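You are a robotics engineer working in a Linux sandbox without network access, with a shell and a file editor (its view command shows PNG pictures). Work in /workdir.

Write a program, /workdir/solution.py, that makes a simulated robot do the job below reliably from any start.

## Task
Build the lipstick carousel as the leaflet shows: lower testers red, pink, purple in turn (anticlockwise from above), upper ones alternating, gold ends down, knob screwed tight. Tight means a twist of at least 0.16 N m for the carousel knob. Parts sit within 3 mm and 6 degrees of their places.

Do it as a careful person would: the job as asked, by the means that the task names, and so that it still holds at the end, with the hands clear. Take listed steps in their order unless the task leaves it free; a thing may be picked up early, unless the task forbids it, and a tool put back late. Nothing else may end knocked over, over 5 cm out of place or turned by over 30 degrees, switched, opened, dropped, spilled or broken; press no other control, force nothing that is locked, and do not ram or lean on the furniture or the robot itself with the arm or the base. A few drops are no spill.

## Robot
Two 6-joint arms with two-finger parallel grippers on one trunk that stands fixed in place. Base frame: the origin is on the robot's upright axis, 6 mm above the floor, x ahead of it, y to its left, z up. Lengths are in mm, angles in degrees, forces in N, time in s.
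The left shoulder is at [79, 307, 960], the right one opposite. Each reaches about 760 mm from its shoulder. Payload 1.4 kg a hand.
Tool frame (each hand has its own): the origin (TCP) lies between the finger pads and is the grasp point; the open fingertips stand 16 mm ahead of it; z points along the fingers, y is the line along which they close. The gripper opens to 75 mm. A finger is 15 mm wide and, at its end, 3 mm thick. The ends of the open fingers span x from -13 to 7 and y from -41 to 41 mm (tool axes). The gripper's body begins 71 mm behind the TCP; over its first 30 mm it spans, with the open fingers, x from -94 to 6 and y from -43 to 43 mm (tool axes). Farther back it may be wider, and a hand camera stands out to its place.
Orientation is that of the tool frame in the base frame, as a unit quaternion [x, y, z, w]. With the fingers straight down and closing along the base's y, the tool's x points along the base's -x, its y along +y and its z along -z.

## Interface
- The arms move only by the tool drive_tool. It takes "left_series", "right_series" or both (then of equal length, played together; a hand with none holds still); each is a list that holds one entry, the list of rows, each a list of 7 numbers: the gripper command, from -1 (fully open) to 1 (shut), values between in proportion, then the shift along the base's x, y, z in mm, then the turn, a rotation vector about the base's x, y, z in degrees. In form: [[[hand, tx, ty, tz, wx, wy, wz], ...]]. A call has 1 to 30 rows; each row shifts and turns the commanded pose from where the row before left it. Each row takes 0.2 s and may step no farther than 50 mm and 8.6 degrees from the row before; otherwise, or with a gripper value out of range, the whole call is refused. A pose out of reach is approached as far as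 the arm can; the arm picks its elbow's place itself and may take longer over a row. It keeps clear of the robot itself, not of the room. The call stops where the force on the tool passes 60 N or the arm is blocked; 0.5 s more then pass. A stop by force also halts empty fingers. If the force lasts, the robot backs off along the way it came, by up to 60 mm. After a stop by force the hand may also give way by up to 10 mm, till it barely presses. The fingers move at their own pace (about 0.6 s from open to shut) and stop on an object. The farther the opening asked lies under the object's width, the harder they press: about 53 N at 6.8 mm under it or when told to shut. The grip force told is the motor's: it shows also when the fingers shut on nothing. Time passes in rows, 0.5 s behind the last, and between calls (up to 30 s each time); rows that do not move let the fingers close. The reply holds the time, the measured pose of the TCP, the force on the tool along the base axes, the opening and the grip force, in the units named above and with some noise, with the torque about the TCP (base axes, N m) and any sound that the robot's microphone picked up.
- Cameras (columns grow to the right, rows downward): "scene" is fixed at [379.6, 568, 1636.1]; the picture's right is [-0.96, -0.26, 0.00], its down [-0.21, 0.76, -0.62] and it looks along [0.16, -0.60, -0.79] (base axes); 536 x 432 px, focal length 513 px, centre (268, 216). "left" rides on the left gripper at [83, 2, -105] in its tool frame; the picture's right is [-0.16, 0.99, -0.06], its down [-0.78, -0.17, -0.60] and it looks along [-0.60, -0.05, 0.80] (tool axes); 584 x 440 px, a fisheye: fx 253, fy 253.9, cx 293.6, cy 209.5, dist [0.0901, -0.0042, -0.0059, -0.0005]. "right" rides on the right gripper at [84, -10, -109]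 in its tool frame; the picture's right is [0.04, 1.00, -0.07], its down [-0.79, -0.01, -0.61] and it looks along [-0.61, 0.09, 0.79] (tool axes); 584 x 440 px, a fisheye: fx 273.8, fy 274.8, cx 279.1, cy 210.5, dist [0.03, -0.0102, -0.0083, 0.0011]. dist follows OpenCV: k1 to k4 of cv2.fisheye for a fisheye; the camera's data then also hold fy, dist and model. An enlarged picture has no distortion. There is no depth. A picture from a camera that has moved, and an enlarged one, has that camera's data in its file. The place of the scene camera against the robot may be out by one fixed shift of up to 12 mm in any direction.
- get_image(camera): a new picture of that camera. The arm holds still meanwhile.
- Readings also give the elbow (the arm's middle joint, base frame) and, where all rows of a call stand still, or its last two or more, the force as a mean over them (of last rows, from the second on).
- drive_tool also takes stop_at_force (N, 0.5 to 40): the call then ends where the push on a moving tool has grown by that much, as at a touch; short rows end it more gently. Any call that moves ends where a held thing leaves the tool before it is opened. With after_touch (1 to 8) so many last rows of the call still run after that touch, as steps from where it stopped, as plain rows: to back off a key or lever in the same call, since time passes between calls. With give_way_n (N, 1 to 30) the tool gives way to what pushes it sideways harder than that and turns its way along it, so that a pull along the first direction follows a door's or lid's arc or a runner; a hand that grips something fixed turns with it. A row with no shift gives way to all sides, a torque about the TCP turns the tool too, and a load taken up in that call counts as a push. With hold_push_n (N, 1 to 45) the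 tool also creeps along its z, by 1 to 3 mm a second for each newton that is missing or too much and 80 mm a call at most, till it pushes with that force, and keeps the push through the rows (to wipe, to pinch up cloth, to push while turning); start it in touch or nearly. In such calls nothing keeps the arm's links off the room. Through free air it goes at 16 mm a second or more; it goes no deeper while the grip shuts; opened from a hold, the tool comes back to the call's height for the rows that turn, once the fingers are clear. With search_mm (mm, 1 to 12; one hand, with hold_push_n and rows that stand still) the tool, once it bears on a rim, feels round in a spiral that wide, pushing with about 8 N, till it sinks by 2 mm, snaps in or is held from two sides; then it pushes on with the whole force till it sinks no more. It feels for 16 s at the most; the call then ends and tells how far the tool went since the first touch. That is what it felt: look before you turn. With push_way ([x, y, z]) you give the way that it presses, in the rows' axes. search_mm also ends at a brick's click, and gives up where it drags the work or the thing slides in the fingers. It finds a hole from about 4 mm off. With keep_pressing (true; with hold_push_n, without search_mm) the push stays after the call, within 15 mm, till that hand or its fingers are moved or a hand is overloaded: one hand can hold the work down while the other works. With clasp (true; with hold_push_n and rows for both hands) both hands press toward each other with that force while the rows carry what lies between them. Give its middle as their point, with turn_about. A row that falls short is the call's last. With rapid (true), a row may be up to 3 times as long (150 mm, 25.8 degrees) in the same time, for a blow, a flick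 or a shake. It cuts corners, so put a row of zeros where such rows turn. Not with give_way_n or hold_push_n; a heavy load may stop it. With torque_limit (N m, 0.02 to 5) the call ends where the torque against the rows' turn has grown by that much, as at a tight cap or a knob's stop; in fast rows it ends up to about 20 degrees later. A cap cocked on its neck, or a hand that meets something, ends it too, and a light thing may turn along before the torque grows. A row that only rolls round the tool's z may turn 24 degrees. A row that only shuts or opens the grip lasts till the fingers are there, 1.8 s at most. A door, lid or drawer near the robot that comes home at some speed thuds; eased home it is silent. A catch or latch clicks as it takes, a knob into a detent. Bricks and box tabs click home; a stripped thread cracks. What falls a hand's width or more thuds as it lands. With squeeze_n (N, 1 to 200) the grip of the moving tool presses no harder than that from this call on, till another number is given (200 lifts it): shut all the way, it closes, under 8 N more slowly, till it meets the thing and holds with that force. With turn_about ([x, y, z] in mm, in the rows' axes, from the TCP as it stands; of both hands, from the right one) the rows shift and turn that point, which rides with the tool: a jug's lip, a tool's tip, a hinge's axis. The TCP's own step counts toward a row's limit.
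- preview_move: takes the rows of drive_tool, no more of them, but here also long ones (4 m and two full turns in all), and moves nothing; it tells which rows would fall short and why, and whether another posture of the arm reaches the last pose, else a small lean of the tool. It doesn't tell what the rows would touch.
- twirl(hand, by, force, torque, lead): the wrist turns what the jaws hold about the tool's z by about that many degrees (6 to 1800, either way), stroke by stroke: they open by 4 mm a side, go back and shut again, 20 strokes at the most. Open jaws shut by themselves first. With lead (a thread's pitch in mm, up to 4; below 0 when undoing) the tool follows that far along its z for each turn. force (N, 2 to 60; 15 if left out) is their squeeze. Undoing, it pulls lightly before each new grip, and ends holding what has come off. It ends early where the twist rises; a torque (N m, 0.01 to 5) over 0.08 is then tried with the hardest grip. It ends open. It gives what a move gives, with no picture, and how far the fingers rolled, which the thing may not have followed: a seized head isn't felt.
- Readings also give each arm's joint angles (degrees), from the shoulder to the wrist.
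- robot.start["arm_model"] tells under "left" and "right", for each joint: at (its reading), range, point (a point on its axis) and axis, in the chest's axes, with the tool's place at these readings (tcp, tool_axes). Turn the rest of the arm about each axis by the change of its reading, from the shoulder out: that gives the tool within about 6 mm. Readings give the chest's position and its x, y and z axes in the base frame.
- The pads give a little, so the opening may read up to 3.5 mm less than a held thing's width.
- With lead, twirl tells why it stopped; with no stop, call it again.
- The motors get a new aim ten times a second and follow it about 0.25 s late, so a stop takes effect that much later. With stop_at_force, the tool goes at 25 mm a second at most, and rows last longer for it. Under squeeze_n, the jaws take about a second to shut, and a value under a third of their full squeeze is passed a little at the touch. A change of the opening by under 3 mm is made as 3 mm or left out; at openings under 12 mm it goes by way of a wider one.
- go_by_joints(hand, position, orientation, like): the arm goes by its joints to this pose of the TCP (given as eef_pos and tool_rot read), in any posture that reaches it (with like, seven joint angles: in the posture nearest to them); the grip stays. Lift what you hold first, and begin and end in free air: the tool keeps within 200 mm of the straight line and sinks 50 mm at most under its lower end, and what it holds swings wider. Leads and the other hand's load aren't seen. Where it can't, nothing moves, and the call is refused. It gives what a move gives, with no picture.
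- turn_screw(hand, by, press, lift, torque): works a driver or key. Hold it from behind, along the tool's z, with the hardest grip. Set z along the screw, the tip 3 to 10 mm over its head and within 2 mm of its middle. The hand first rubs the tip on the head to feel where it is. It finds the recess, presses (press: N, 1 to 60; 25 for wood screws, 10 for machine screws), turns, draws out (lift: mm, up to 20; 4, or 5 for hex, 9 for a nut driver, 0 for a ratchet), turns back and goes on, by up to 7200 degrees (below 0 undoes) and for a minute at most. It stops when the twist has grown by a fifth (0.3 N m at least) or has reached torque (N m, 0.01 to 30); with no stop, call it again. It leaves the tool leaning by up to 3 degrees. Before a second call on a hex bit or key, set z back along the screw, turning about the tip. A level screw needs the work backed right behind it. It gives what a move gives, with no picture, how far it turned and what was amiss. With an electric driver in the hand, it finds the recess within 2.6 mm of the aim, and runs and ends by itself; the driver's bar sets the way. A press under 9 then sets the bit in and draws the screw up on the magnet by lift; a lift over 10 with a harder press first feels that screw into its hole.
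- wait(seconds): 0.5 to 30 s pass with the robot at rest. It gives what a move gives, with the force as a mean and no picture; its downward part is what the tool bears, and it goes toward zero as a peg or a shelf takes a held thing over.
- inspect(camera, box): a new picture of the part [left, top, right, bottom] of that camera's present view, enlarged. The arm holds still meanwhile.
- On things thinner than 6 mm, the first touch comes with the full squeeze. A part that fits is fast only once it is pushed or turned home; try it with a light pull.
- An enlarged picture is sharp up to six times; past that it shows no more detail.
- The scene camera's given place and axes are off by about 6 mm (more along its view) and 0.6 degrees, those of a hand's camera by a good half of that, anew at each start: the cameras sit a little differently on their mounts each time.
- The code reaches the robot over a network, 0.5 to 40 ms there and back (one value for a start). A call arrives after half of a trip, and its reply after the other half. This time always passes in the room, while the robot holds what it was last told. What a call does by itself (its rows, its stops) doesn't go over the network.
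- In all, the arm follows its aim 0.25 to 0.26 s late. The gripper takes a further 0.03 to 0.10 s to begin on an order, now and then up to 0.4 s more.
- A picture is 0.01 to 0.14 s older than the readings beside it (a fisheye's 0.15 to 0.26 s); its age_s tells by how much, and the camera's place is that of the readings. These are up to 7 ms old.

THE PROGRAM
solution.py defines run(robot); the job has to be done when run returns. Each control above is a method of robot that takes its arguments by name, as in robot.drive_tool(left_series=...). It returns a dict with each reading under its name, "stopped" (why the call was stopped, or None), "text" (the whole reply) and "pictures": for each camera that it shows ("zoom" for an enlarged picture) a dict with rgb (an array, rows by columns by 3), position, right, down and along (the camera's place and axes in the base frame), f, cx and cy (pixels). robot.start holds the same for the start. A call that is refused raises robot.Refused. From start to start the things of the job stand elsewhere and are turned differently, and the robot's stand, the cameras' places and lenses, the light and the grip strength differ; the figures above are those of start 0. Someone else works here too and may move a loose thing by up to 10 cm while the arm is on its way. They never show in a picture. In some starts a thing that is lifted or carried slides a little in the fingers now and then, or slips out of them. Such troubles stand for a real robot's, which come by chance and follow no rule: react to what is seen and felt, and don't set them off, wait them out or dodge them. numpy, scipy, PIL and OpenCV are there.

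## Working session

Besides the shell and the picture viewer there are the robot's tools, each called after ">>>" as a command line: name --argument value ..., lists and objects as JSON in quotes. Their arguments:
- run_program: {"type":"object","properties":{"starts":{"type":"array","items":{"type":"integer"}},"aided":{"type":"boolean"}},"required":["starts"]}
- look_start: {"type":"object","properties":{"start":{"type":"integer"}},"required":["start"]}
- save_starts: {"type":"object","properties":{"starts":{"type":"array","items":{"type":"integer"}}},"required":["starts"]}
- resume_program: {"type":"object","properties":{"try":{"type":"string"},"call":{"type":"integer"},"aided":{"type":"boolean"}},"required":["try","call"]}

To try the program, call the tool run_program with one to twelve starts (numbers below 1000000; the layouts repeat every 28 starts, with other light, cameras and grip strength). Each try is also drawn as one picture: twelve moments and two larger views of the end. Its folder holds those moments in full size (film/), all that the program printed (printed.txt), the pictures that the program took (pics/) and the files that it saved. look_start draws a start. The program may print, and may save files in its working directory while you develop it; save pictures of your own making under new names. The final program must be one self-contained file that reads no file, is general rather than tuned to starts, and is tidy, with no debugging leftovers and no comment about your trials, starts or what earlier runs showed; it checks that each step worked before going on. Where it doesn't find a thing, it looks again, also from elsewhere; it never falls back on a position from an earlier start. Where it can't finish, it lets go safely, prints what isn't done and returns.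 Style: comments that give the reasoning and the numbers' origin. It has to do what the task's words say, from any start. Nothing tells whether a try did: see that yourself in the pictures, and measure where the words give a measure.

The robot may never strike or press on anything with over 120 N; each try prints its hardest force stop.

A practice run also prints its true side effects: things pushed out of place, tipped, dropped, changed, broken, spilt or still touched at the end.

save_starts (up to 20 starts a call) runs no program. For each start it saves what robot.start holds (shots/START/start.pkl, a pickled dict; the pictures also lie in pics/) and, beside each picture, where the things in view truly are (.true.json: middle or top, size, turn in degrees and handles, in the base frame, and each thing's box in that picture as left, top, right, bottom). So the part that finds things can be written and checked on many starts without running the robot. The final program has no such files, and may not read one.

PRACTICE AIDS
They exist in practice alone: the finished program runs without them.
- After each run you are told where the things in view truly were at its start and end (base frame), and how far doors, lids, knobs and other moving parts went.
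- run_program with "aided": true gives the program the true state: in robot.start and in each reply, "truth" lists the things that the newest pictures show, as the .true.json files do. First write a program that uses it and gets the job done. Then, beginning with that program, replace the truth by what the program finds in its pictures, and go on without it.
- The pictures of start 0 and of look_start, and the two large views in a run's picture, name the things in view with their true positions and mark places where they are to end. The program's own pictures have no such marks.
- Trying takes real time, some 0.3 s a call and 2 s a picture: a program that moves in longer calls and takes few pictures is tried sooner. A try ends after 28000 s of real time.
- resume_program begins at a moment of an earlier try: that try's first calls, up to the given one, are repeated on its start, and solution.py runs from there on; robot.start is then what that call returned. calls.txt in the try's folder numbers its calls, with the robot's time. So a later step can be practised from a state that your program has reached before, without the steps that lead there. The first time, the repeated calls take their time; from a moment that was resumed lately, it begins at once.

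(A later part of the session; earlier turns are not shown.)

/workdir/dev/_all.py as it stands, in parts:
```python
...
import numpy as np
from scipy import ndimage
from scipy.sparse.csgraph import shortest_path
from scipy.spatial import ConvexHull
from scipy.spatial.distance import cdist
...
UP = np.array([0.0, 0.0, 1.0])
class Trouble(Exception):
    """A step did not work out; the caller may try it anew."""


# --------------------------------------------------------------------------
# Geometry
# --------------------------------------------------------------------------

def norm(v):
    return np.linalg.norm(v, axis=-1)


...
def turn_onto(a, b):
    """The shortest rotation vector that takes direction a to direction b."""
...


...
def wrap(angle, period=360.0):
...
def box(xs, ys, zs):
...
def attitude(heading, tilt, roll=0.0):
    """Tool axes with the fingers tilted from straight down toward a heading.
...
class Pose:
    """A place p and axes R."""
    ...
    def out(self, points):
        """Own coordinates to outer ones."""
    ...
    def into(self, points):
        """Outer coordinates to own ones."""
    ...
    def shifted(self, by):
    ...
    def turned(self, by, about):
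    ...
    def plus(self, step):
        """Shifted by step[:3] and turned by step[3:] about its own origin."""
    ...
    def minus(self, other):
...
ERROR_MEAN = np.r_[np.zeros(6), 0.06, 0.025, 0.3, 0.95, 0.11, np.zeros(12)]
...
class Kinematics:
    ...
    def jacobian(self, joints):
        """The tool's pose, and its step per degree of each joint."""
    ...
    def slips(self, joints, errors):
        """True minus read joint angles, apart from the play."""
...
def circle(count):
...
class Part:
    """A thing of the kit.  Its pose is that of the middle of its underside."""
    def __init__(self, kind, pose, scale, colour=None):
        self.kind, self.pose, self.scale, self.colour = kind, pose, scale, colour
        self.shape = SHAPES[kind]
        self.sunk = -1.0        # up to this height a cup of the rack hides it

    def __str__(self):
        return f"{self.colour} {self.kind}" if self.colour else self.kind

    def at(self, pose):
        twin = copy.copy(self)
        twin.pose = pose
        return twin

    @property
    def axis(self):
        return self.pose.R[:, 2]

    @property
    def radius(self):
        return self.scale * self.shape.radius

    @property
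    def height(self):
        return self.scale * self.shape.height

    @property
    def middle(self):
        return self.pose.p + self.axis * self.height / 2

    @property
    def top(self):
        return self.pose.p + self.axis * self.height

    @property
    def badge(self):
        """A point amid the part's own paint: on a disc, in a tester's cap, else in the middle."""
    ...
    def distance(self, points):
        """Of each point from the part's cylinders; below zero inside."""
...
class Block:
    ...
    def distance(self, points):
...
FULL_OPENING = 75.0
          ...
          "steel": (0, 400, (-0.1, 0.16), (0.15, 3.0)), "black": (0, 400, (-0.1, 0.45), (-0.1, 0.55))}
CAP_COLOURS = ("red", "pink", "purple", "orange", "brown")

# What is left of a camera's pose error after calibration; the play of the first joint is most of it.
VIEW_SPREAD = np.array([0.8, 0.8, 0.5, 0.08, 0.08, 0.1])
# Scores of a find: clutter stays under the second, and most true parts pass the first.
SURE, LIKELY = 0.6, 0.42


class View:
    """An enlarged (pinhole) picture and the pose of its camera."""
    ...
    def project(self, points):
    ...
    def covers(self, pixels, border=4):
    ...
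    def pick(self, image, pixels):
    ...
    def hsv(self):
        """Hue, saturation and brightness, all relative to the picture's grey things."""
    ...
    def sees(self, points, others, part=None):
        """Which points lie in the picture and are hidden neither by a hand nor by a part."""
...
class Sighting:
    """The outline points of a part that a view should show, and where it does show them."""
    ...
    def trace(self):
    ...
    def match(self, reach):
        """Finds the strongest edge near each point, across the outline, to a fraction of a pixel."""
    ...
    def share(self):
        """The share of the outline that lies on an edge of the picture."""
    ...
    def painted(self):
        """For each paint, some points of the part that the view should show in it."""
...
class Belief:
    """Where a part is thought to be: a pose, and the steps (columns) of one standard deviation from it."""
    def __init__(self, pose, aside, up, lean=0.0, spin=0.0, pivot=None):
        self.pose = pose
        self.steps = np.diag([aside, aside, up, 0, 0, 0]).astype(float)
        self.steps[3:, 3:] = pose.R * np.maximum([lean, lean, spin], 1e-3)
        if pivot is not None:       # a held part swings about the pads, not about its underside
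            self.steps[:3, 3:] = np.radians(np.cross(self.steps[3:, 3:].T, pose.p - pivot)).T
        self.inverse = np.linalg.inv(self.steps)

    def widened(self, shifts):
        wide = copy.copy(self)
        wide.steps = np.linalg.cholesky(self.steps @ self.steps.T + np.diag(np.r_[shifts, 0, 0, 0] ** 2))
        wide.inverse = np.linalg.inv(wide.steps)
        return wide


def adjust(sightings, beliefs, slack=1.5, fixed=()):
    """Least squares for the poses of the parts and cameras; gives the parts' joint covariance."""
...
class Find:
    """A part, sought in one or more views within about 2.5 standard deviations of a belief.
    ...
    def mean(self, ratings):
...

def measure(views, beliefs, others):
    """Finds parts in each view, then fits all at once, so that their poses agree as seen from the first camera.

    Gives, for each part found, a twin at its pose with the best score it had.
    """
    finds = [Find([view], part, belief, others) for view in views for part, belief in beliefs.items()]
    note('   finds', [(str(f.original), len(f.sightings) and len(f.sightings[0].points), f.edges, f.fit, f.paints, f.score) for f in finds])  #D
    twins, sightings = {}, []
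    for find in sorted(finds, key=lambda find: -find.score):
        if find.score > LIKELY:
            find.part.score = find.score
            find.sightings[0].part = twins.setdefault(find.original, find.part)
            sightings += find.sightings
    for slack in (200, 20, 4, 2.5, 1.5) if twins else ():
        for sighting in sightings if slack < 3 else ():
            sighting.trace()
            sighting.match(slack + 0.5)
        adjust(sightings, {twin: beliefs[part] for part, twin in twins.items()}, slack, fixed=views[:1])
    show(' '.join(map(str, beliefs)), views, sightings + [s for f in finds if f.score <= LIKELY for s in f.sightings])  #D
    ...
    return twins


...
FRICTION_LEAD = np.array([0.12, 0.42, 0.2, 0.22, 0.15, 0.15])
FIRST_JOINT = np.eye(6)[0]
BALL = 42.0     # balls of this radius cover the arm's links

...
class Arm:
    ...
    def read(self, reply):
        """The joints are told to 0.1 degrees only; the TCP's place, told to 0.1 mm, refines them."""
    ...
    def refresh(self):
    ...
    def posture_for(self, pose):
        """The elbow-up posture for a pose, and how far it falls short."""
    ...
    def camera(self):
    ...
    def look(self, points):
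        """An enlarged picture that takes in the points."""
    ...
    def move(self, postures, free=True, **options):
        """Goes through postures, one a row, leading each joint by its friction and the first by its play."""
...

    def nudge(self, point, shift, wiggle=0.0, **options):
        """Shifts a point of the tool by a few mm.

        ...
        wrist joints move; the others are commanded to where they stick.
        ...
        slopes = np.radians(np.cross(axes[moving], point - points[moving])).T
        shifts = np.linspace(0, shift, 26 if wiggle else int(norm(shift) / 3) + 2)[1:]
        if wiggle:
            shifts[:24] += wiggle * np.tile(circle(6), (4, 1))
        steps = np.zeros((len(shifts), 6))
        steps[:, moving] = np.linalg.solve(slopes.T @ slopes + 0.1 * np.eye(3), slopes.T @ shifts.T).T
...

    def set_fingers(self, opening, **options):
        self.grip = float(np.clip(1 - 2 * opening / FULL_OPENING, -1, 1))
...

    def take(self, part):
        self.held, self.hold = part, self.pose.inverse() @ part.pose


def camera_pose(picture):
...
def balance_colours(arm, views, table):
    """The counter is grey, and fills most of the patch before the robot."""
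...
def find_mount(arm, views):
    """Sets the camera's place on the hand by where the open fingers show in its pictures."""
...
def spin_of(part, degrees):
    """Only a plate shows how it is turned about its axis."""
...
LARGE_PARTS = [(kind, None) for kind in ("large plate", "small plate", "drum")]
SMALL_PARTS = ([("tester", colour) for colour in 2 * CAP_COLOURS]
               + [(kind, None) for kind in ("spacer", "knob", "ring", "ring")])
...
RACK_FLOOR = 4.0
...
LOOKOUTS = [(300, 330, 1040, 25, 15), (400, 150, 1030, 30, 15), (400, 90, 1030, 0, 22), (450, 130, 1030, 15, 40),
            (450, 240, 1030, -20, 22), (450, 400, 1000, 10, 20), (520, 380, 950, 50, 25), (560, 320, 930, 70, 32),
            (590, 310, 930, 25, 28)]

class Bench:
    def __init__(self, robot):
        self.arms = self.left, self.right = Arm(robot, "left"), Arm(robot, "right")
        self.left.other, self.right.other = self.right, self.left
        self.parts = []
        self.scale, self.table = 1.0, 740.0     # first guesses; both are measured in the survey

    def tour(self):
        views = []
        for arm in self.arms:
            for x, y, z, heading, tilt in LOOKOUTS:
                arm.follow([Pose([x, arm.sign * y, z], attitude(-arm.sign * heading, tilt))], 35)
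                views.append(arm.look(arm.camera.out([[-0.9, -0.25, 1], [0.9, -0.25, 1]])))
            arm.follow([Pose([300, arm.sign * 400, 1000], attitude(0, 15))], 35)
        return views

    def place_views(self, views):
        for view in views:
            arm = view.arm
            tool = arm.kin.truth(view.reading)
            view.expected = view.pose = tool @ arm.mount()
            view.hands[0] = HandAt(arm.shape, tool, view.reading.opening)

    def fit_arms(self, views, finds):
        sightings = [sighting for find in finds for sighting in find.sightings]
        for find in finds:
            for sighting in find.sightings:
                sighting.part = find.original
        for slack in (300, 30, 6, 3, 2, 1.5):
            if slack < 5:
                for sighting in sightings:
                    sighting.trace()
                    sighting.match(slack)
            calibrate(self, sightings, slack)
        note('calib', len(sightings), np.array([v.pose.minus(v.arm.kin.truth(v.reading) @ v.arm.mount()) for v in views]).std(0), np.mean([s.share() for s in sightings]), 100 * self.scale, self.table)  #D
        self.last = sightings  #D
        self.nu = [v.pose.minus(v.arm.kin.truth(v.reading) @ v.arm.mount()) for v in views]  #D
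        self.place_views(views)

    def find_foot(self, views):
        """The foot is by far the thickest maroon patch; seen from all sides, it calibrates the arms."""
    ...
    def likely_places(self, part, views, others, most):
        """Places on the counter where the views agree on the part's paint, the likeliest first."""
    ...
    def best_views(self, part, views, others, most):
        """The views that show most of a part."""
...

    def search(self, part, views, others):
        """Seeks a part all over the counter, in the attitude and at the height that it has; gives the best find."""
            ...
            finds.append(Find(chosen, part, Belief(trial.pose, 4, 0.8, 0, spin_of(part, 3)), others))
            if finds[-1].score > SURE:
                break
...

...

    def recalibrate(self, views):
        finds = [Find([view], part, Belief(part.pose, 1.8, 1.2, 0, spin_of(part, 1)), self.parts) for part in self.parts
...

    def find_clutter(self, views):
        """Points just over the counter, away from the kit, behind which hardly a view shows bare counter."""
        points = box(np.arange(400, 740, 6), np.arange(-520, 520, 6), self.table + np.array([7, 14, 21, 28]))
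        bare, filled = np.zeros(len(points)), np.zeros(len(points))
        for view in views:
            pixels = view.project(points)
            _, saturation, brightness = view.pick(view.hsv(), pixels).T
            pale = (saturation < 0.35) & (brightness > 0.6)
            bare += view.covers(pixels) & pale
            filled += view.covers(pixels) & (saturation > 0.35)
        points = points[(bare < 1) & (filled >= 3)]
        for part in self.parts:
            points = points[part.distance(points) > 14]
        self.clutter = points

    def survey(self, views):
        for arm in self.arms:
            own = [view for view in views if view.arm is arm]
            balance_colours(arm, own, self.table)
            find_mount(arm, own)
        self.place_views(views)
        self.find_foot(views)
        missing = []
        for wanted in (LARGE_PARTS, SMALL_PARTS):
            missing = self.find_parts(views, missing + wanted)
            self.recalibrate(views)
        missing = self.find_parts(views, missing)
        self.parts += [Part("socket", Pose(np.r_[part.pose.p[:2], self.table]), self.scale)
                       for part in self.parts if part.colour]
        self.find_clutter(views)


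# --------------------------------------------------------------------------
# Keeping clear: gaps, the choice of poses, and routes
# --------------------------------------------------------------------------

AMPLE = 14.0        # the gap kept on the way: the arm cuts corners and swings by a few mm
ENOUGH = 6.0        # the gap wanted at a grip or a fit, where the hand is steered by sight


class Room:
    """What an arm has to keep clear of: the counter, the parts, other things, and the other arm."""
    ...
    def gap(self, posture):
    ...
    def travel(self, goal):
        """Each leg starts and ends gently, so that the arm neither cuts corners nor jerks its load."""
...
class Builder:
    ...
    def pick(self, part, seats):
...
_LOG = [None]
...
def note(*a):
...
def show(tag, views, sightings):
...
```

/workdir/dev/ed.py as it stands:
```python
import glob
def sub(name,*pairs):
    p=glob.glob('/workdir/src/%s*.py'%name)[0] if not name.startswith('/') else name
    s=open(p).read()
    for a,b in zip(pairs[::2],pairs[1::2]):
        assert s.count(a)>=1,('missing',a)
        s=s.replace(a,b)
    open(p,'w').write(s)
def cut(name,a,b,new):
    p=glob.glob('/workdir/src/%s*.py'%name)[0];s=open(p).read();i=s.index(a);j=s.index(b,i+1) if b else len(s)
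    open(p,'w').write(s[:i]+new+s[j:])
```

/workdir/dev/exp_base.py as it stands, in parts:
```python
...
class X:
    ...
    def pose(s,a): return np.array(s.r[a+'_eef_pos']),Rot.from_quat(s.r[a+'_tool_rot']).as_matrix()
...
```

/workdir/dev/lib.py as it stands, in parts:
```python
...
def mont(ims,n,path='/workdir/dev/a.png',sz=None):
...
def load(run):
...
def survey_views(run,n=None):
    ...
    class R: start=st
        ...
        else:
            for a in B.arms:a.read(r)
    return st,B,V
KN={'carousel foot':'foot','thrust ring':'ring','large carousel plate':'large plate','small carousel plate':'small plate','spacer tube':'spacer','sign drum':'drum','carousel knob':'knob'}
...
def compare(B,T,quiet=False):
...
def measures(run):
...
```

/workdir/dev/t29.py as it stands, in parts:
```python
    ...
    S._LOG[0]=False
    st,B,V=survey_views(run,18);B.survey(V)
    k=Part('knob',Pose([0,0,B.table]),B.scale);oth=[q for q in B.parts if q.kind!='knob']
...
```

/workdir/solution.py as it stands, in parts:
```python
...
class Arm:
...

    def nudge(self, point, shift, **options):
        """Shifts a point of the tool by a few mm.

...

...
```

```bash
cd /workdir/dev && python - <<'E'
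from ed import *
sub('30','''# Scores of a find: clutter stays under the second, and most true parts pass the first.
SURE, LIKELY = 0.6, 0.42
''','''# Scores of a find: only a well matched outline passes the first, and chance matches stay under the last.
SURE, FAIR, LIKELY = 0.8, 0.55, 0.42
''',
'''        self.inverse = np.linalg.inv(self.steps)

    def widened(self, shifts):
        wide = copy.copy(self)
        wide.steps = np.linalg.cholesky(self.steps @ self.steps.T + np.diag(np.r_[shifts, 0, 0, 0] ** 2))
        wide.inverse = np.linalg.inv(wide.steps)
        return wide
''','''
    @property
    def inverse(self):
        return np.linalg.inv(self.steps)

    def about(self, pose, times=1.0):
        other = copy.copy(self)
        other.pose, other.steps = pose, times * self.steps
        return other

    def widened(self, shifts):
        wide = copy.copy(self)
        wide.steps = np.linalg.cholesky(self.steps @ self.steps.T + np.diag(np.r_[shifts, 0, 0, 0] ** 2))
        return wide
''')
cut('30','def measure(',None,'''def seek(view, part, belief, others):
    """The best find in one view; unless it is sure, the part is also sought several times as far."""
    best = Find([view], part, belief, others)
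    for times in (2.5, 5.0):
        if best.score < SURE:
            rough = Find([view], part, belief.about(belief.pose, times), others).part.pose
            find = Find([view], part, belief.about(rough), others)
            if find.score > best.score + 0.02:
                best = find
    return best


def measure(views, beliefs, others):
    """Finds parts in each view, then fits all at once, so that their poses agree as seen from the first camera.

    Gives, for each part, a twin at its pose.
    """
    twins, sightings = {}, []
    for part, belief in beliefs.items():
        finds = [seek(view, part, belief, others) for view in views]
        best = max(finds, key=lambda find: find.score)
        for view, find in zip(views, finds):
            if find.score < min(SURE, best.score):      # the better view gives a hint to the other
                find = max(find, Find([view], part, belief.about(best.part.pose), others), key=lambda find: find.score)
            note('   find', part, find.edges, find.fit, find.paints, find.score)  #D
            if find.score > LIKELY:
                find.sightings[0].part = best.part
                sightings += find.sightings
        if best.score < FAIR:
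            show('lost %s' % part, views, [s for f in finds for s in f.sightings])  #D
            raise Lost(part)
        twins[part] = best.part
    for slack in (200, 20, 4, 2.5, 1.5):
        for sighting in sightings if slack < 3 else ():
            sighting.trace()
            sighting.match(slack + 0.5)
        adjust(sightings, {twin: beliefs[part] for part, twin in twins.items()}, slack, fixed=views[:1])
    show(' '.join(map(str, beliefs)), views, sightings)  #D
    note('   meas', [(str(p), t.pose.minus(beliefs[p].pose)) for p, t in twins.items()], [s.share() for s in sightings], views[-1].pose.minus(views[-1].expected))  #D
    measure.shares = [s.share() for s in sightings]  #D
    return twins


''')
sub('00','''    """A step did not work out; the caller may try it anew."""
''','''    """A step did not work out; the caller may try it anew."""


class Lost(Trouble):
    def __init__(self, part):
        super().__init__(f"the {part} is not seen where it should be")
        self.part = part
''')
sub('60','finds[-1].score > SURE','finds[-1].score > 0.6')
E
cat > t31.py <<'E'
from lib import *
import collections
S._LOG[0]=False
D=collections.defaultdict(list);rng=np.random.default_rng(1);mode=sys.argv[1]
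for run in sys.argv[2:]:
    for e,views,B,parts in measures(run):
        if len(B)<2: continue
        p,t=B
        if p.colour and rng.random()<.5: continue
        t0=time.time();ref=measure(views,B,parts);t0=time.time()-t0;rel=lambda m:np.r_[m[p].pose.p-m[t].pose.out(ref[t].pose.into(ref[p].pose.p)),norm(turn_onto(m[p].axis,ref[p].axis))]
        tool=views[0].hands[0].pose
        if mode=='h':
            d=rng.uniform(-1,1,3)*[5,5,14];q=p.pose.turned(tool.R[:,1]*d[2],tool.out([0,0,8])).shifted(tool.R@[d[0],0,d[1]]);p.pose=q
            B[p]=Belief(q,1.2,1.2,2.5,spin_of(p,2),tool.p)
        else:
            d=rng.uniform(-1,1,3)*[12,12,spin_of(t,30)];t.pose=t.pose.plus(np.r_[d[:2],0,0,0,d[2]]);B[t]=Belief(t.pose,2.4,.5,.3 if p.colour else .1,spin_of(t,4))
        try: m=measure(views,B,parts);r=rel(m);ok=norm(r[:3])<.8 and r[3]<1.5;r=(r,np.array(measure.shares))
        except Lost as x: ok=None;r=str(x)
        D[(p.kind,t.kind)].append(ok)
        if not ok: print(run,e['n'],p,t,d,r)
print(mode,{k:'%d/%d'%(sum(map(bool,v)),len(v)) for k,v in D.items()},t0)
E
(python t31.py h 014_start30 014_start34 015_start30 > /tmp/h.txt & python t31.py t 014_start30 014_start34 015_start30; wait; cat /tmp/h.txt)
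```

```text
Traceback (most recent call last):
  File "/workdir/dev/t31.py", line 6, in <module>
    for e,views,B,parts in measures(run):
                           ~~~~~~~~^^^^^
  File "/workdir/dev/lib.py", line 69, in measures
    b=Belief(Pose(*p),1,1);b.steps=steps;b.inverse=np.linalg.inv(steps);B[parts[i]]=b
                                         ^^^^^^^^^
AttributeError: property 'inverse' of 'Belief' object has no setter
Traceback (most recent call last):
  File "/workdir/dev/t31.py", line 6, in <module>
    for e,views,B,parts in measures(run):
                           ~~~~~~~~^^^^^
  File "/workdir/dev/lib.py", line 69, in measures
    b=Belief(Pose(*p),1,1);b.steps=steps;b.inverse=np.linalg.inv(steps);B[parts[i]]=b
                                         ^^^^^^^^^
AttributeError: property 'inverse' of 'Belief' object has no setter
```

```bash
cd /workdir/dev && sed -i 's/b.inverse=np.linalg.inv(steps);//' lib.py && (python t31.py h 014_start30 014_start34 015_start30 > /tmp/h.txt & python t31.py t 014_start30 014_start34 015_start30; wait; cat /tmp/h.txt)
```

```text
014_start30 51 ring foot [ 0.28 10.81 -0.  ] (array([ 0.13, -0.48, 10.09,  1.33]), array([0.59, 0.56, 0.67, 0.59]))
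014_start30 125 red tester large plate [-5.27 -0.36 28.84] the large plate is not seen where it should be
014_start30 161 purple tester large plate [  2.71  10.02 -27.62] the large plate is not seen where it should be
014_start30 482 drum foot [-1.24 -3.18 -0.  ] (array([ 3.06, -6.54,  0.21,  0.03]), array([0.82, 0.64, 0.32, 0.72]))
014_start34 54 ring foot [-7.12 -5.19 -0.  ] (array([ 0.16,  0.04, -1.81,  0.23]), array([0.63, 0.77, 0.42, 0.61]))
014_start34 57 ring foot [-4.49  1.84  0.  ] (array([ -0.66,  -1.26, -12.53,   0.17]), array([0.78, 0.98, 0.73, 0.98]))
014_start34 267 purple tester large plate [-11.6   -4.72  29.94] the large plate is not seen where it should be
015_start30 14 knob foot [8.38 2.54 0.  ] the foot is not seen where it should be
014_start30 78 large plate foot [-4.72  2.54  1.07] (array([ 0.01, -0.04,  1.93,  0.12]), array([0.66, 0.71, 0.67, 0.84]))
014_start30 333 small plate foot [ -3.21  -1.04 -13.84] (array([-0.01,  0.06,  6.93,  0.07]), array([0.83, 0.78, 0.94, 0.64]))
014_start30 482 drum foot [ -0.52  -1.32 -10.93] (array([ 3.04, -6.41, -2.16,  0.24]), array([0.83, 0.65, 0.38, 0.85]))
014_start34 79 large plate foot [2.75 2.91 7.26] (array([ 0.15, -0.1 ,  7.83,  0.05]), array([0.85, 0.68, 0.7 , 0.73]))
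015_start30 14 knob foot [3.49 1.06 8.57] (array([ 0.52, -0.93,  1.63,  2.51]), array([0.32, 0.04, 0.39, 0.18]))Traceback (most recent call last):
  File "/workdir/dev/t31.py", line 10, in <module>
    t0=time.time();ref=measure(views,B,parts);t0=time.time()-t0;rel=lambda m:np.r_[m[p].pose.p-m[t].pose.out(ref[t].pose.into(ref[p].pose.p)),norm(turn_onto(m[p].axis,ref[p].axis))]
                       ~~~~~~~^^^^^^^^^^^^^^^
  File "/workdir/dev/_all.py", line 917, in measure
    raise Lost(part)
_all.Lost: the foot is not seen where it should be
Traceback (most recent call last):
  File "/workdir/dev/t31.py", line 10, in <module>
    t0=time.time();ref=measure(views,B,parts);t0=time.time()-t0;rel=lambda m:np.r_[m[p].pose.p-m[t].pose.out(ref[t].pose.into(ref[p].pose.p)),norm(turn_onto(m[p].axis,ref[p].axis))]
                       ~~~~~~~^^^^^^^^^^^^^^^
  File "/workdir/dev/_all.py", line 917, in measure
    raise Lost(part)
_all.Lost: the foot is not seen where it should be
```

```bash
cd /workdir/dev && cat mont.py | head -20; ls ../runs/014_start30 | grep -E "d_04(7|8)"; python - <<'E'
from lib import *
f=sorted(glob.glob('../runs/014_start30/d_0482*'))+sorted(glob.glob('../runs/016_start30/d_0509*'))
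mont([cv2.imread(x) for x in f],2,sz=430)
E
```

```text
import sys,cv2,numpy as np
out=sys.argv[1]; n=int(sys.argv[2]); fs=sys.argv[3:]
ims=[cv2.imread(f) for f in fs]
H=max(i.shape[0] for i in ims);W=max(i.shape[1] for i in ims)
o=[]
for f,i in zip(fs,ims):
    c=np.zeros((H,W,3),np.uint8);c[:i.shape[0],:i.shape[1]]=i
    cv2.putText(c,f.split('/')[-1][:-4],(3,14),0,0.5,(0,255,255),1);o.append(c)
while len(o)%n:o.append(np.zeros_like(o[0]))
cv2.imwrite(out,np.vstack([np.hstack(o[i:i+n]) for i in range(0,len(o),n)]))
d_0471_0_drum.jpg
d_0476_0_drum_foot.jpg
d_0476_1_drum_foot.jpg
d_0479_0_drum_foot.jpg
d_0479_1_drum_foot.jpg
d_0482_0_drum_foot.jpg
d_0482_1_drum_foot.jpg
d_0488_0_drum.jpg
d_0488_1_drum.jpg
```

View /workdir/dev/a.png

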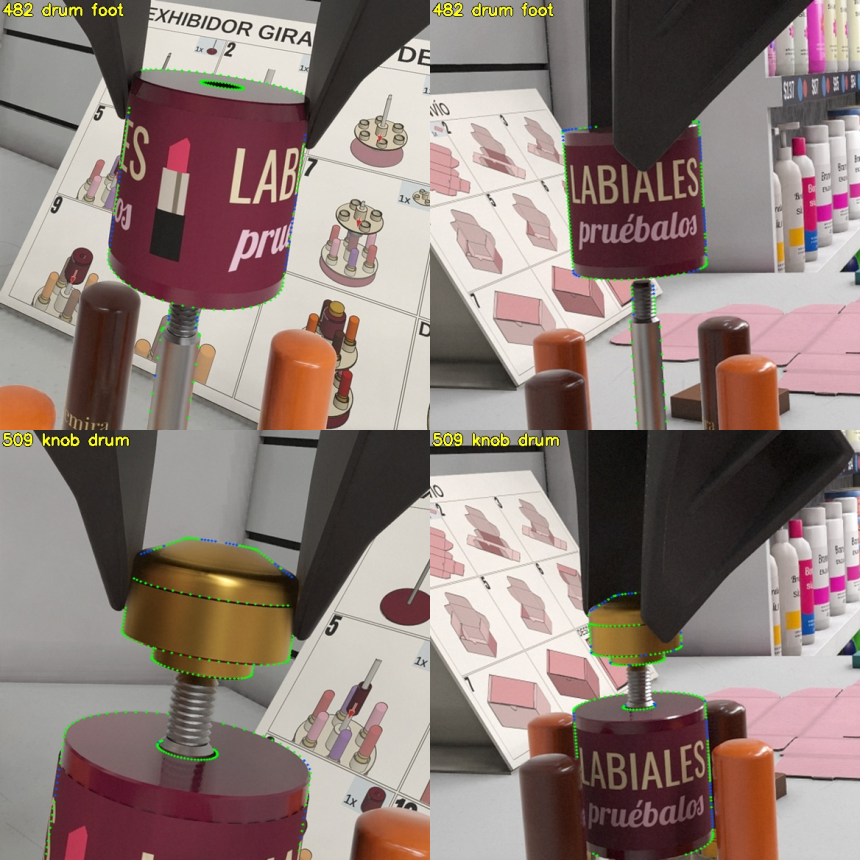

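```bash
cd /workdir && for r in 014_start30 014_start34 014_start31; do grep -E "swing|meas \(\((large|small) plate \[[^]]*\]\)\) \([0-9.]+ [0-9.]+\)|meas \(\(small plate \[[^]]*\]\)\)|: put|: plan" runs/$r/log.txt | sed -E 's/\) \([0-9. ]+\) \[.*//' | cut -c1-120 | tail -n 36 | grep -E "swing|meas|put"; echo; done | head -60
```

```text
152: put purple tester (2 37.18 0 0)
170: swing 90.00 purple tester 90.00
179:    meas ((large plate [3.92 1.76 -0.04 0.00 0.32 -15.39])
190: put pink tester (1 35.73 0 0)
202: swing 85.51 pink tester 85.51
223: put red tester (0 34.97 0 0)
242: put purple tester (5 23.83 0 0)
274: put spacer (0 -32.34 0 0)
303: put ring (0 -32.10 0 0)
318:    meas ((small plate [-0.92 0.56 -0.27 0.08 0.06 0.10])
320:    meas ((small plate [-0.27 -0.50 0.18 0.07 0.00 -0.05])
322:    meas ((small plate [-0.75 -0.34 -0.21 0.06 0.06 0.02])
324: put small plate (0 -31.96 0 0)
339:    meas ((small plate [-0.52 0.61 0.84 0.14 0.13 -0.17])
350: put brown tester (2 35.68 0 0)
362: swing 90.00 brown tester 90.00
371:    meas ((small plate [1.03 2.30 0.30 -0.06 0.04 -8.88])
380: put orange tester (1 36.48 0 0)
398: swing 90.00 orange tester 90.00
407:    meas ((small plate [1.52 2.17 0.27 0.05 0.08 -3.17])
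416: put brown tester (0 37.60 0 0)
431: swing 90.00 brown tester 90.00
440:    meas ((small plate [0.69 0.48 0.45 0.06 0.25 -12.76])
451: put orange tester (3 39.12 0 0)
473: put drum (0 35.72 0 0)

51: put ring (0 -36.16 7 0)
76: put large plate (0 -28.17 0 0)
92:    meas ((large plate [-1.62 -0.64 1.45 0.07 0.02 -0.02])
103: put pink tester (4 55.74 0 0)
130: put red tester (3 35.92 0 0)
148: swing 90.00 red tester 90.00
157:    meas ((large plate [0.42 0.66 0.91 0.12 0.15 -14.69])
168: put purple tester (2 34.77 0 0)
192: put pink tester (1 15.42 0 0)
207: swing 90.00 pink tester 90.00
216:    meas ((large plate [-0.49 0.20 0.74 0.18 0.17 -8.28])
225: put red tester (0 30.12 0 0)
240: swing 90.00 red tester 90.00
249:    meas ((large plate [-0.24 0.66 0.69 0.08 0.23 -11.36])
261: put purple tester (5 36.53 0 0)

51: put ring (0 -30.75 9 5)
73: put large plate (0 -30.87 0 0)
86:    meas ((large plate [4.47 -2.80 -1.19 0.30 0.13 0.16])
99: put pink tester (4 35.15 0 0)
123: put red tester (3 31.81 0 0)
138: swing 90.00 red tester 90.00
147:    meas ((large plate [0.85 -1.41 -0.95 0.77 0.74 -15.06])
158: put purple tester (2 30.34 0 0)
170: swing 83.38 purple tester 83.38
179:    meas ((large plate [0.61 0.20 -0.08 0.28 1.40 -15.01])
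```

```bash
cd /workdir/dev && cp -r ../src ../src_old2 && python - <<'E'
from ed import *
sub('30','''            self.steps[:3, 3:] = np.radians(np.cross(self.steps[3:, 3:].T, pose.p - pivot)).T
''','''            self.steps[:3, 3:] = np.radians(np.cross(self.steps[3:, 3:].T, pose.p - pivot)).T
        # What stands can only have been pushed aside; what is held may also have slid and swung.
        self.free = np.arange(6) < (2 if pivot is None else 5)
''','pose, times * self.steps','pose, self.steps * times ** self.free')
cut('30','    for times in (2.5, 5.0):','    return best','''    spins = np.arange(0, 360 / len(part.shape.cups), 10) if len(part.shape.cups) else [0]
    for times, spin in itertools.product((2.5, 5.0), sorted(wrap(np.array(spins), 10 * len(spins)), key=abs)):
        if best.score < (SURE - 0.1 if spin else SURE):
            start = belief.pose.turned(spin * belief.pose.R[:, 2], belief.pose.p)
            rough = Find([view], part, belief.about(start, times), others).part.pose
            find = Find([view], part, belief.about(rough), others)
            if find.score > best.score + 0.02:
                best = find
''')
sub('20','''        self.sunk = -1.0        # up to this height a cup of the rack hides it
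''','''        self.sunk = -1.0        # up to this height a cup of the rack hides it
        self.riders = {}        # the testers on a plate, by the numbers of their cups
''')
# ---- arm
sub('40','''FIRST_JOINT = np.eye(6)[0]
''','''# How far each joint gives under a load, in degrees per N m, from the lag that goes with the read force.
GIVE = np.array([0.72, 0.75, 0.77, 6.5, 6.3, 5.7])
FIRST_JOINT = np.eye(6)[0]
''',
'def nudge(self, point, shift, wiggle=0.0, **options)','def nudge(self, point, shift, **options)',
'''        shifts = np.linspace(0, shift, 26 if wiggle else int(norm(shift) / 3) + 2)[1:]
        if wiggle:
            shifts[:24] += wiggle * np.tile(circle(6), (4, 1))
''','''        shifts = np.linspace(0, shift, int(norm(shift) / 3) + 2)[1:]
''',
'''    def set_fingers(''','''    def bear(self, poses, forces, **options):
        """Goes through true poses, one a row, and pushes straight down with these forces.

        A command that merely lies lower would make the soft wrist skid forward, so each
        joint is led by what it gives under its own share of the load.
        """
        posture, commands = self.posture, []
        for pose, force in zip(poses, forces):
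            posture = self.kin.inverse(pose, posture)[0]
            levers = np.degrees(self.kin.jacobian(posture + self.kin.slips(posture, self.kin.errors))[1][2]) / 1000
            lead = -GIVE * levers * force
            room = np.abs(np.where(lead < 0, *self.kin.limits.T) - posture) - 1.5
            commands.append(posture + lead / max(1.0, np.max(np.abs(lead) / np.maximum(room, 0.1))))
        self.move(commands, free=False, **options)

    def set_fingers(''')
# ---- bench
cut('60','class Bench:','    def place_views','''class Bench:
    def __init__(self, robot):
        self.robot = robot
        self.arms = self.left, self.right = Arm(robot, "left"), Arm(robot, "right")
        self.left.other, self.right.other = self.right, self.left
        self.parts, self.foot, self.clutter = [], None, np.zeros((0, 3))
        self.scale, self.table = 1.0, 740.0     # first guesses; both are measured in the survey

    def retire(self, arm):
        """Back and outward, where the arm is clear of the work and hides none of it."""
        rest = Pose([220, arm.sign * 440, 1000], attitude(0, 10))
        if norm(rest.p - arm.pose.p) > 15 or norm(rest.minus(arm.pose)[3:]) > 3:
            Room(self, arm).travel(rest)

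    def tour(self):
        """Wide pictures from all lookout posts that an empty hand can go to."""
        views = []
        for arm in self.arms:
            self.retire(arm)
        for arm in self.arms:
            for x, y, z, heading, tilt in () if arm.held else LOOKOUTS:
                pose, room = Pose([x, arm.sign * y, z], attitude(-arm.sign * heading, tilt)), Room(self, arm)
                if room.gap(arm.posture_for(pose)[0]) > ENOUGH:
                    room.travel(pose)
                    arm.open_wide()
                    views.append(arm.look(arm.camera.out([[-0.9, -0.25, 1], [0.9, -0.25, 1]])))
            self.retire(arm)
        return views

    def overview(self):
        """The fixed camera's colours all over the counter, with the grain smoothed away."""
        picture = self.robot.get_image(camera="scene")["pictures"]["scene"]
        view = View(picture, camera_pose(picture), np.ones(3))
        pixels = view.project(box(range(390, 800, 3), range(-480, 441, 3), [self.table + 10]))
        colours = view.pick(cv2.GaussianBlur(view.rgb.astype(np.float32), (0, 0), 2.0), pixels[view.covers(pixels)])
        return colours / np.median(colours, axis=0)

''')
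sub('40','''    def take(self''','''    def open_wide(self):
        if self.grip > -1:
            self.set_fingers(FULL_OPENING)

    def take(self''')
cut('60','    def search(self','    def recalibrate','''    def bareness(self, find, others):
        """How much of what shows right round a find is grey; a print on a box has no counter round it."""
        points = np.r_[find.part.middle[:2], self.table] + (find.part.reach + 6) * circle(24)
        shades = [view.pick(view.hsv(), view.project(points[view.sees(points, others, find.part)]))[:, 1]
                  for view in (sighting.view for sighting in find.sightings)]
        return np.mean(np.concatenate([[0], *shades]) < 0.25)

    def search(self, part, views, others):
        """Seeks a part all over the counter, in the attitude and at the height that it has.

        Gives the best find's score, and a twin of the part at its pose.
        """
        best = (0.0, None)
        for place in self.likely_places(part, views, others, 6):
            trial = part.at(part.pose.shifted(place - part.badge))
            chosen = self.best_views(trial, views, others, 3)
            if len(part.shape.cups):
                spins = np.arange(0, 360 / len(part.shape.cups), 15)
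                trial = max((Find(chosen[:1], part, Belief(trial.pose.plus([0, 0, 0, 0, 0, spin]), 8, 0.5, 0, 5), others)
                             for spin in spins), key=lambda find: find.score).part
            find = Find(chosen, part, Belief(trial.pose, 4, 0.8, 0, spin_of(part, 3)), others)
            score = find.score * (1.0 if part.colour else min(1.0, 0.4 + self.bareness(find, others)))
            note('  candidate', part, find.part.pose.p, find.score, score)  #D
            if score > best[0]:
                best = (score, find.part)
            if score > SURE - 0.1:      # wide pictures are too coarse for more
                break
        return best

    def find_parts(self, views, wanted):
        """Gives those that it did not find."""
        missing = []
        for kind, colour in wanted:
            part = Part(kind, Pose([0, 0, self.table]), self.scale, colour)
            if colour:
                part.pose, part.sunk = part.pose.shifted(RACK_FLOOR * self.scale * UP), 16.0
            score, twin = self.search(part, views, self.parts)
            note('search', part, twin and twin.pose.p, score)  #D
            if score > LIKELY:
                self.parts.append(twin)
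            else:
                missing.append((kind, colour and "cap"))
        return missing

    def sort_colours(self, views):
        """Shares out the colours among the testers, two of each; that is surer than naming each on its own."""
        testers, colours, costs = [part for part in self.parts if part.colour], 2 * CAP_COLOURS, []
        for tester in testers:
            shades = [view.pick(view.hsv(), view.project(points))
                      for view in self.best_views(tester, views, self.parts, 6)
                      for paint, points in Sighting(view, tester, self.parts).painted().items() if paint != "gold"]
            hue, saturation, brightness = np.vstack(shades or [[0, 0, 1]]).T
            off = np.median([wrap(hue), saturation, np.log(brightness)], axis=1) - [CAP_SHADES[c] for c in colours]
            costs.append(norm(off / SHADE_SPREAD) ** 2)
            note('  shade', tester, off[0] + CAP_SHADES[colours[0]], costs[-1][:5])  #D
        for i, j in zip(*linear_sum_assignment(costs)):
            testers[i].colour = colours[j]

''')
sub('00','from scipy import ndimage\n','from scipy import ndimage\nfrom scipy.optimize import linear_sum_assignment\n')
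sub('30','''CAP_COLOURS = ("red", "pink", "purple", "orange", "brown")
''','''# The caps' usual hue, saturation and logarithm of brightness, and how much these vary with the light.
CAP_SHADES = {"red": (-4, 0.74, -0.3), "pink": (-26, 0.52, 0.0), "purple": (-95, 0.62, -0.4),
              "orange": (17, 0.8, 0.0), "brown": (11, 0.5, -0.9)}
SHADE_SPREAD = (5.0, 0.08, 0.25)
CAP_COLOURS = tuple(CAP_SHADES)
''')
cut('60','    def find_clutter',None,'''    def find_clutter(self, views):
        """Columns of points over the counter, away from the kit, behind which no view shows bare counter."""
        levels = self.table + np.arange(7, 100, 7)
        points = box(np.arange(400, 740, 6), np.arange(-560, 520, 6), levels)
        bare, filled = np.zeros(len(points)), np.zeros(len(points))
        for view in views:
            pixels = view.project(points)
            _, saturation, brightness = view.pick(view.hsv(), pixels).T
            bare += view.covers(pixels) & (saturation < 0.35) & (brightness > 0.6)
            filled += view.covers(pixels) & (saturation > 0.35)
        solid = (bare < 1) & (filled >= 3)
        for part in self.parts:
            solid[solid] = part.distance(points[solid]) > 14
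        self.clutter = points[np.logical_and.accumulate(solid.reshape(-1, len(levels)), axis=1).ravel()]

    def interpret(self, views):
        """Calibrates the arms and finds the kit in the pictures of a tour."""
        for arm in self.arms:
            own = [view for view in views if view.arm is arm]
            balance_colours(arm, own, self.table)
            find_mount(arm, own)
        self.place_views(views)
        self.find_foot(views)
        missing = []
        for wanted in (LARGE_PARTS, SMALL_PARTS):
            missing = self.find_parts(views, missing + wanted)
            self.recalibrate(views)
        missing = self.find_parts(views, missing)
        if missing:
            raise Trouble("not to be seen: " + ", ".join(kind for kind, _ in missing))
        self.sort_colours(views)
        self.parts += [Part("socket", Pose(np.r_[part.pose.p[:2], self.table]), self.scale)
                       for part in self.parts if part.colour]
        self.find_clutter(views)

    def survey(self):
        """Tours until the whole kit is found in pictures during which nothing was moved."""
        for arm in self.arms:
            self.retire(arm)
        after = self.overview()
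        for attempt in range(4):
            before, views, after = after, self.tour(), self.overview()
            note('overview change', np.abs(after - before).max())  #D
            try:
                # The grain leaves 0.05 of the counter's brightness; even a steel ring makes 0.3.
                if np.abs(after - before).max() > 0.17 and attempt < 2:
                    raise Trouble("something was moved while the arms looked round")
                return self.interpret(views)
            except Trouble as trouble:
                print(f"Looking again, for {trouble}.")
                note('AGAIN', trouble)  #D
                self.parts, self.scale = [], 1.0
                for arm in self.arms:
                    arm.kin.errors = ERROR_MEAN.copy()
                    arm.refresh()
        raise Trouble("the kit was not found complete")


''')
for f in ('t9','t25','t29'): sub('/workdir/dev/%s.py'%f,'B.survey(V)','B.interpret(V)')
sub('/workdir/dev/lib.py','''        else:
            for a in B.arms:a.read(r)''','''        elif name!='get_image':
            for a in B.arms:a.read(r)''')
E
cat > t9.py <<'E'
from lib import *
import re
for run in sys.argv[1:]:
    S._LOG[0]=open(f'/tmp/s{run}.txt','w')
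    t0=time.time();st,B,V=survey_views(run,18)
    try: B.interpret(V)
    except Trouble as e: print(e)
    L=open(f'/tmp/s{run}.txt').read()
    sc=sorted((float(m[1]),m[0]) for m in re.findall(r'search (\D+) \[.*\] ([\d.]+)',L))
    print(run,compare(B,st['truth']).split('stretch')[1],'t',round(time.time()-t0),len(B.clutter),(B.clutter[:,2].max(initial=0)-B.table).round(),sc[:2],re.findall(r'candidate knob \[(\d+)\S* (-?\d+).* (\S+) (\S+)',L)[:2])
E
(python t9.py 008_start28 008_start29 014_start30 008_start33 014_start31 > /tmp/h.txt & python t9.py 008_start37 008_start44 008_start52 008_start54 014_start34 ; wait; cat /tmp/h.txt)
```

```text
008_start37  1.0002 res [0.43 0.62 0.54] MISS [] t 20 70 21.0 [(0.59, 'pink tester'), (0.61, 'orange tester')] [('627', '-280', '0.78', '0.78')]
008_start44  0.9982 res [0.36 0.38 0.57] MISS [] t 20 263 42.0 [(0.66, 'spacer'), (0.67, 'red tester')] [('692', '-165', '0.79', '0.79')]
008_start52  1.0003 res [0.39 0.92 0.47] MISS [] t 19 0 -734.0 [(0.59, 'orange tester'), (0.6, 'pink tester')] [('774', '-143', '0.63', '0.63'), ('494', '-337', '0.25', '0.25')]
008_start54  1.0009 res [0.56 0.54 0.75] MISS [('spacer', [459.0, 377.0, 756.0])] t 19 101 42.0 [(0.58, 'red tester'), (0.58, 'ring')] [('732', '-129', '0.76', '0.76')]
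014_start34  1.0038 res [0.47 0.51 0.5 ] MISS [] t 18 40 49.0 [(0.54, 'pink tester'), (0.62, 'pink tester')] [('732', '-227', '0.73', '0.73')]
008_start28  1.0005 res [0.33 0.52 0.28] MISS [] t 21 95 21.0 [(0.64, 'ring'), (0.64, 'ring')] [('646', '-284', '0.89', '0.89')]
008_start29  1.0031 res [0.43 0.55 0.7 ] MISS [('spacer', [490.0, 386.0, 775.0])] t 18 82 49.0 [(0.6, 'ring'), (0.67, 'spacer')] [('694', '-53', '0.75', '0.75')]
014_start30  0.9988 res [0.48 0.46 0.57] MISS [] t 19 95 14.0 [(0.54, 'pink tester'), (0.57, 'orange tester')] [('736', '-180', '0.71', '0.71')]
008_start33  0.9996 res [0.79 0.44 0.76] MISS [] t 19 133 35.0 [(0.45, 'ring'), (0.64, 'red tester')] [('689', '-304', '0.82', '0.82')]
014_start31  0.9996 res [0.81 0.69 0.3 ] MISS [] t 20 83 21.0 [(0.19, 'pink tester'), (0.51, 'large plate')] [('742', '-182', '0.76', '0.76')]
```

```bash
cd /workdir/dev && grep -E "spacer" /tmp/s008_start54.txt /tmp/s008_start29.txt | cut -c1-120; grep -E "ring" /tmp/s008_start33.txt; grep -E "pink|cap|large" /tmp/s014_start31.txt | cut -c1-140; cat /tmp/s0*_start*.txt | grep shade | awk '{print $2,$4,$5,$6}' | tr -d '[]' | python -c "
import sys,numpy as np,collections
D=collections.defaultdict(list)
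for l in sys.stdin:
    a=l.split();D[a[0]].append(list(map(float,a[1:])))
for k,v in D.items(): print(k,len(v),np.mean(v,0).round(2),np.std(v,0).round(2))"
```

```text
/tmp/s008_start54.txt:   candidate spacer [460.29 378.12 732.05] 0.69 0.69
/tmp/s008_start54.txt:   candidate spacer [500.66 -244.82 733.03] 0.70 0.70
/tmp/s008_start54.txt: search spacer [500.66 -244.82 733.03] 0.70
/tmp/s008_start29.txt:   candidate spacer [490.17 385.87 748.34] 0.64 0.64
/tmp/s008_start29.txt:   candidate spacer [514.88 -246.07 749.45] 0.67 0.67
/tmp/s008_start29.txt:   candidate spacer [472.73 -154.56 749.51] 0.21 0.21
/tmp/s008_start29.txt:   candidate spacer [529.47 -271.72 750.57] 0.24 0.24
/tmp/s008_start29.txt:   candidate spacer [477.66 -212.57 749.74] 0.18 0.18
/tmp/s008_start29.txt:   candidate spacer [533.71 -203.54 749.24] 0.34 0.34
/tmp/s008_start29.txt: search spacer [514.88 -246.07 749.45] 0.67
   candidate ring [622.58 304.34 735.75] 0.73 0.73
 search ring [622.58 304.34 735.75] 0.73
   candidate ring [718.85 -33.17 735.79] 0.45 0.45
   candidate ring [772.43 400.67 736.65] 0.37 0.37
   candidate ring [757.74 83.49 736.56] 0.27 0.27
   candidate ring [770.77 321.03 736.42] 0.29 0.29
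   candidate ring [756.67 29.79 735.10] 0.21 0.21
   candidate ring [754.46 14.29 736.32] 0.24 0.24
 search ring [718.85 -33.17 735.79] 0.45
   candidate large plate [480.01 186.19 745.33] 0.27 0.27
   candidate large plate [671.02 179.58 745.46] 0.51 0.51
   candidate large plate [312.19 18.98 746.14] 0.24 0.24
   candidate large plate [853.09 343.96 746.39] 0.17 0.17
   candidate large plate [305.45 -208.19 745.94] 0.22 0.22
   candidate large plate [821.57 -6.22 746.56] 0.13 0.13
 search large plate [671.02 179.58 745.46] 0.51
   candidate pink tester [468.74 -233.96 749.37] 0.75 0.75
 search pink tester [468.74 -233.96 749.37] 0.75
   candidate pink tester [351.34 -19.74 747.84] 0.11 0.11
   candidate pink tester [370.99 162.46 748.04] 0.00 0.00
   candidate pink tester [362.76 104.91 747.81] 0.07 0.07
   candidate pink tester [361.19 47.59 748.58] 0.00 0.00
   candidate pink tester [388.53 386.45 747.72] 0.00 0.00
   candidate pink tester [400.79 324.27 748.01] 0.19 0.19
 search pink tester [400.79 324.27 748.01] 0.19
   candidate cap tester [516.49 -198.36 747.91] 0.60 0.60
   candidate cap tester [803.14 117.40 748.70] 0.37 0.37
   candidate cap tester [787.24 328.94 745.14] 0.43 0.43
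   candidate cap tester [546.29 -454.41 747.47] 0.32 0.32
   candidate cap tester [785.09 17.07 747.69] 0.42 0.42
   candidate cap tester [522.08 -460.39 748.29] 0.22 0.22
 search cap tester [516.49 -198.36 747.91] 0.60
   shade pink tester [-27.76 0.48 -0.13] [33.73 0.67 185.11 96.58 69.62]
   shade cap tester [-4.36 0.68 -0.61] [2.16 28.60 329.85 26.57 15.71]
red 20 [-4.29  0.74 -0.33] [5.61 0.06 0.17]
pink 19 [-26.     0.51  -0.08] [2.48 0.05 0.15]
purple 20 [-95.34   0.61  -0.38] [1.08 0.04 0.14]
orange 20 [18.45  0.78 -0.04] [1.99 0.05 0.22]
brown 20 [11.86  0.53 -1.07] [1.96 0.08 0.23]
cap 1 [-4.36  0.68 -0.61] [0. 0. 0.]
```

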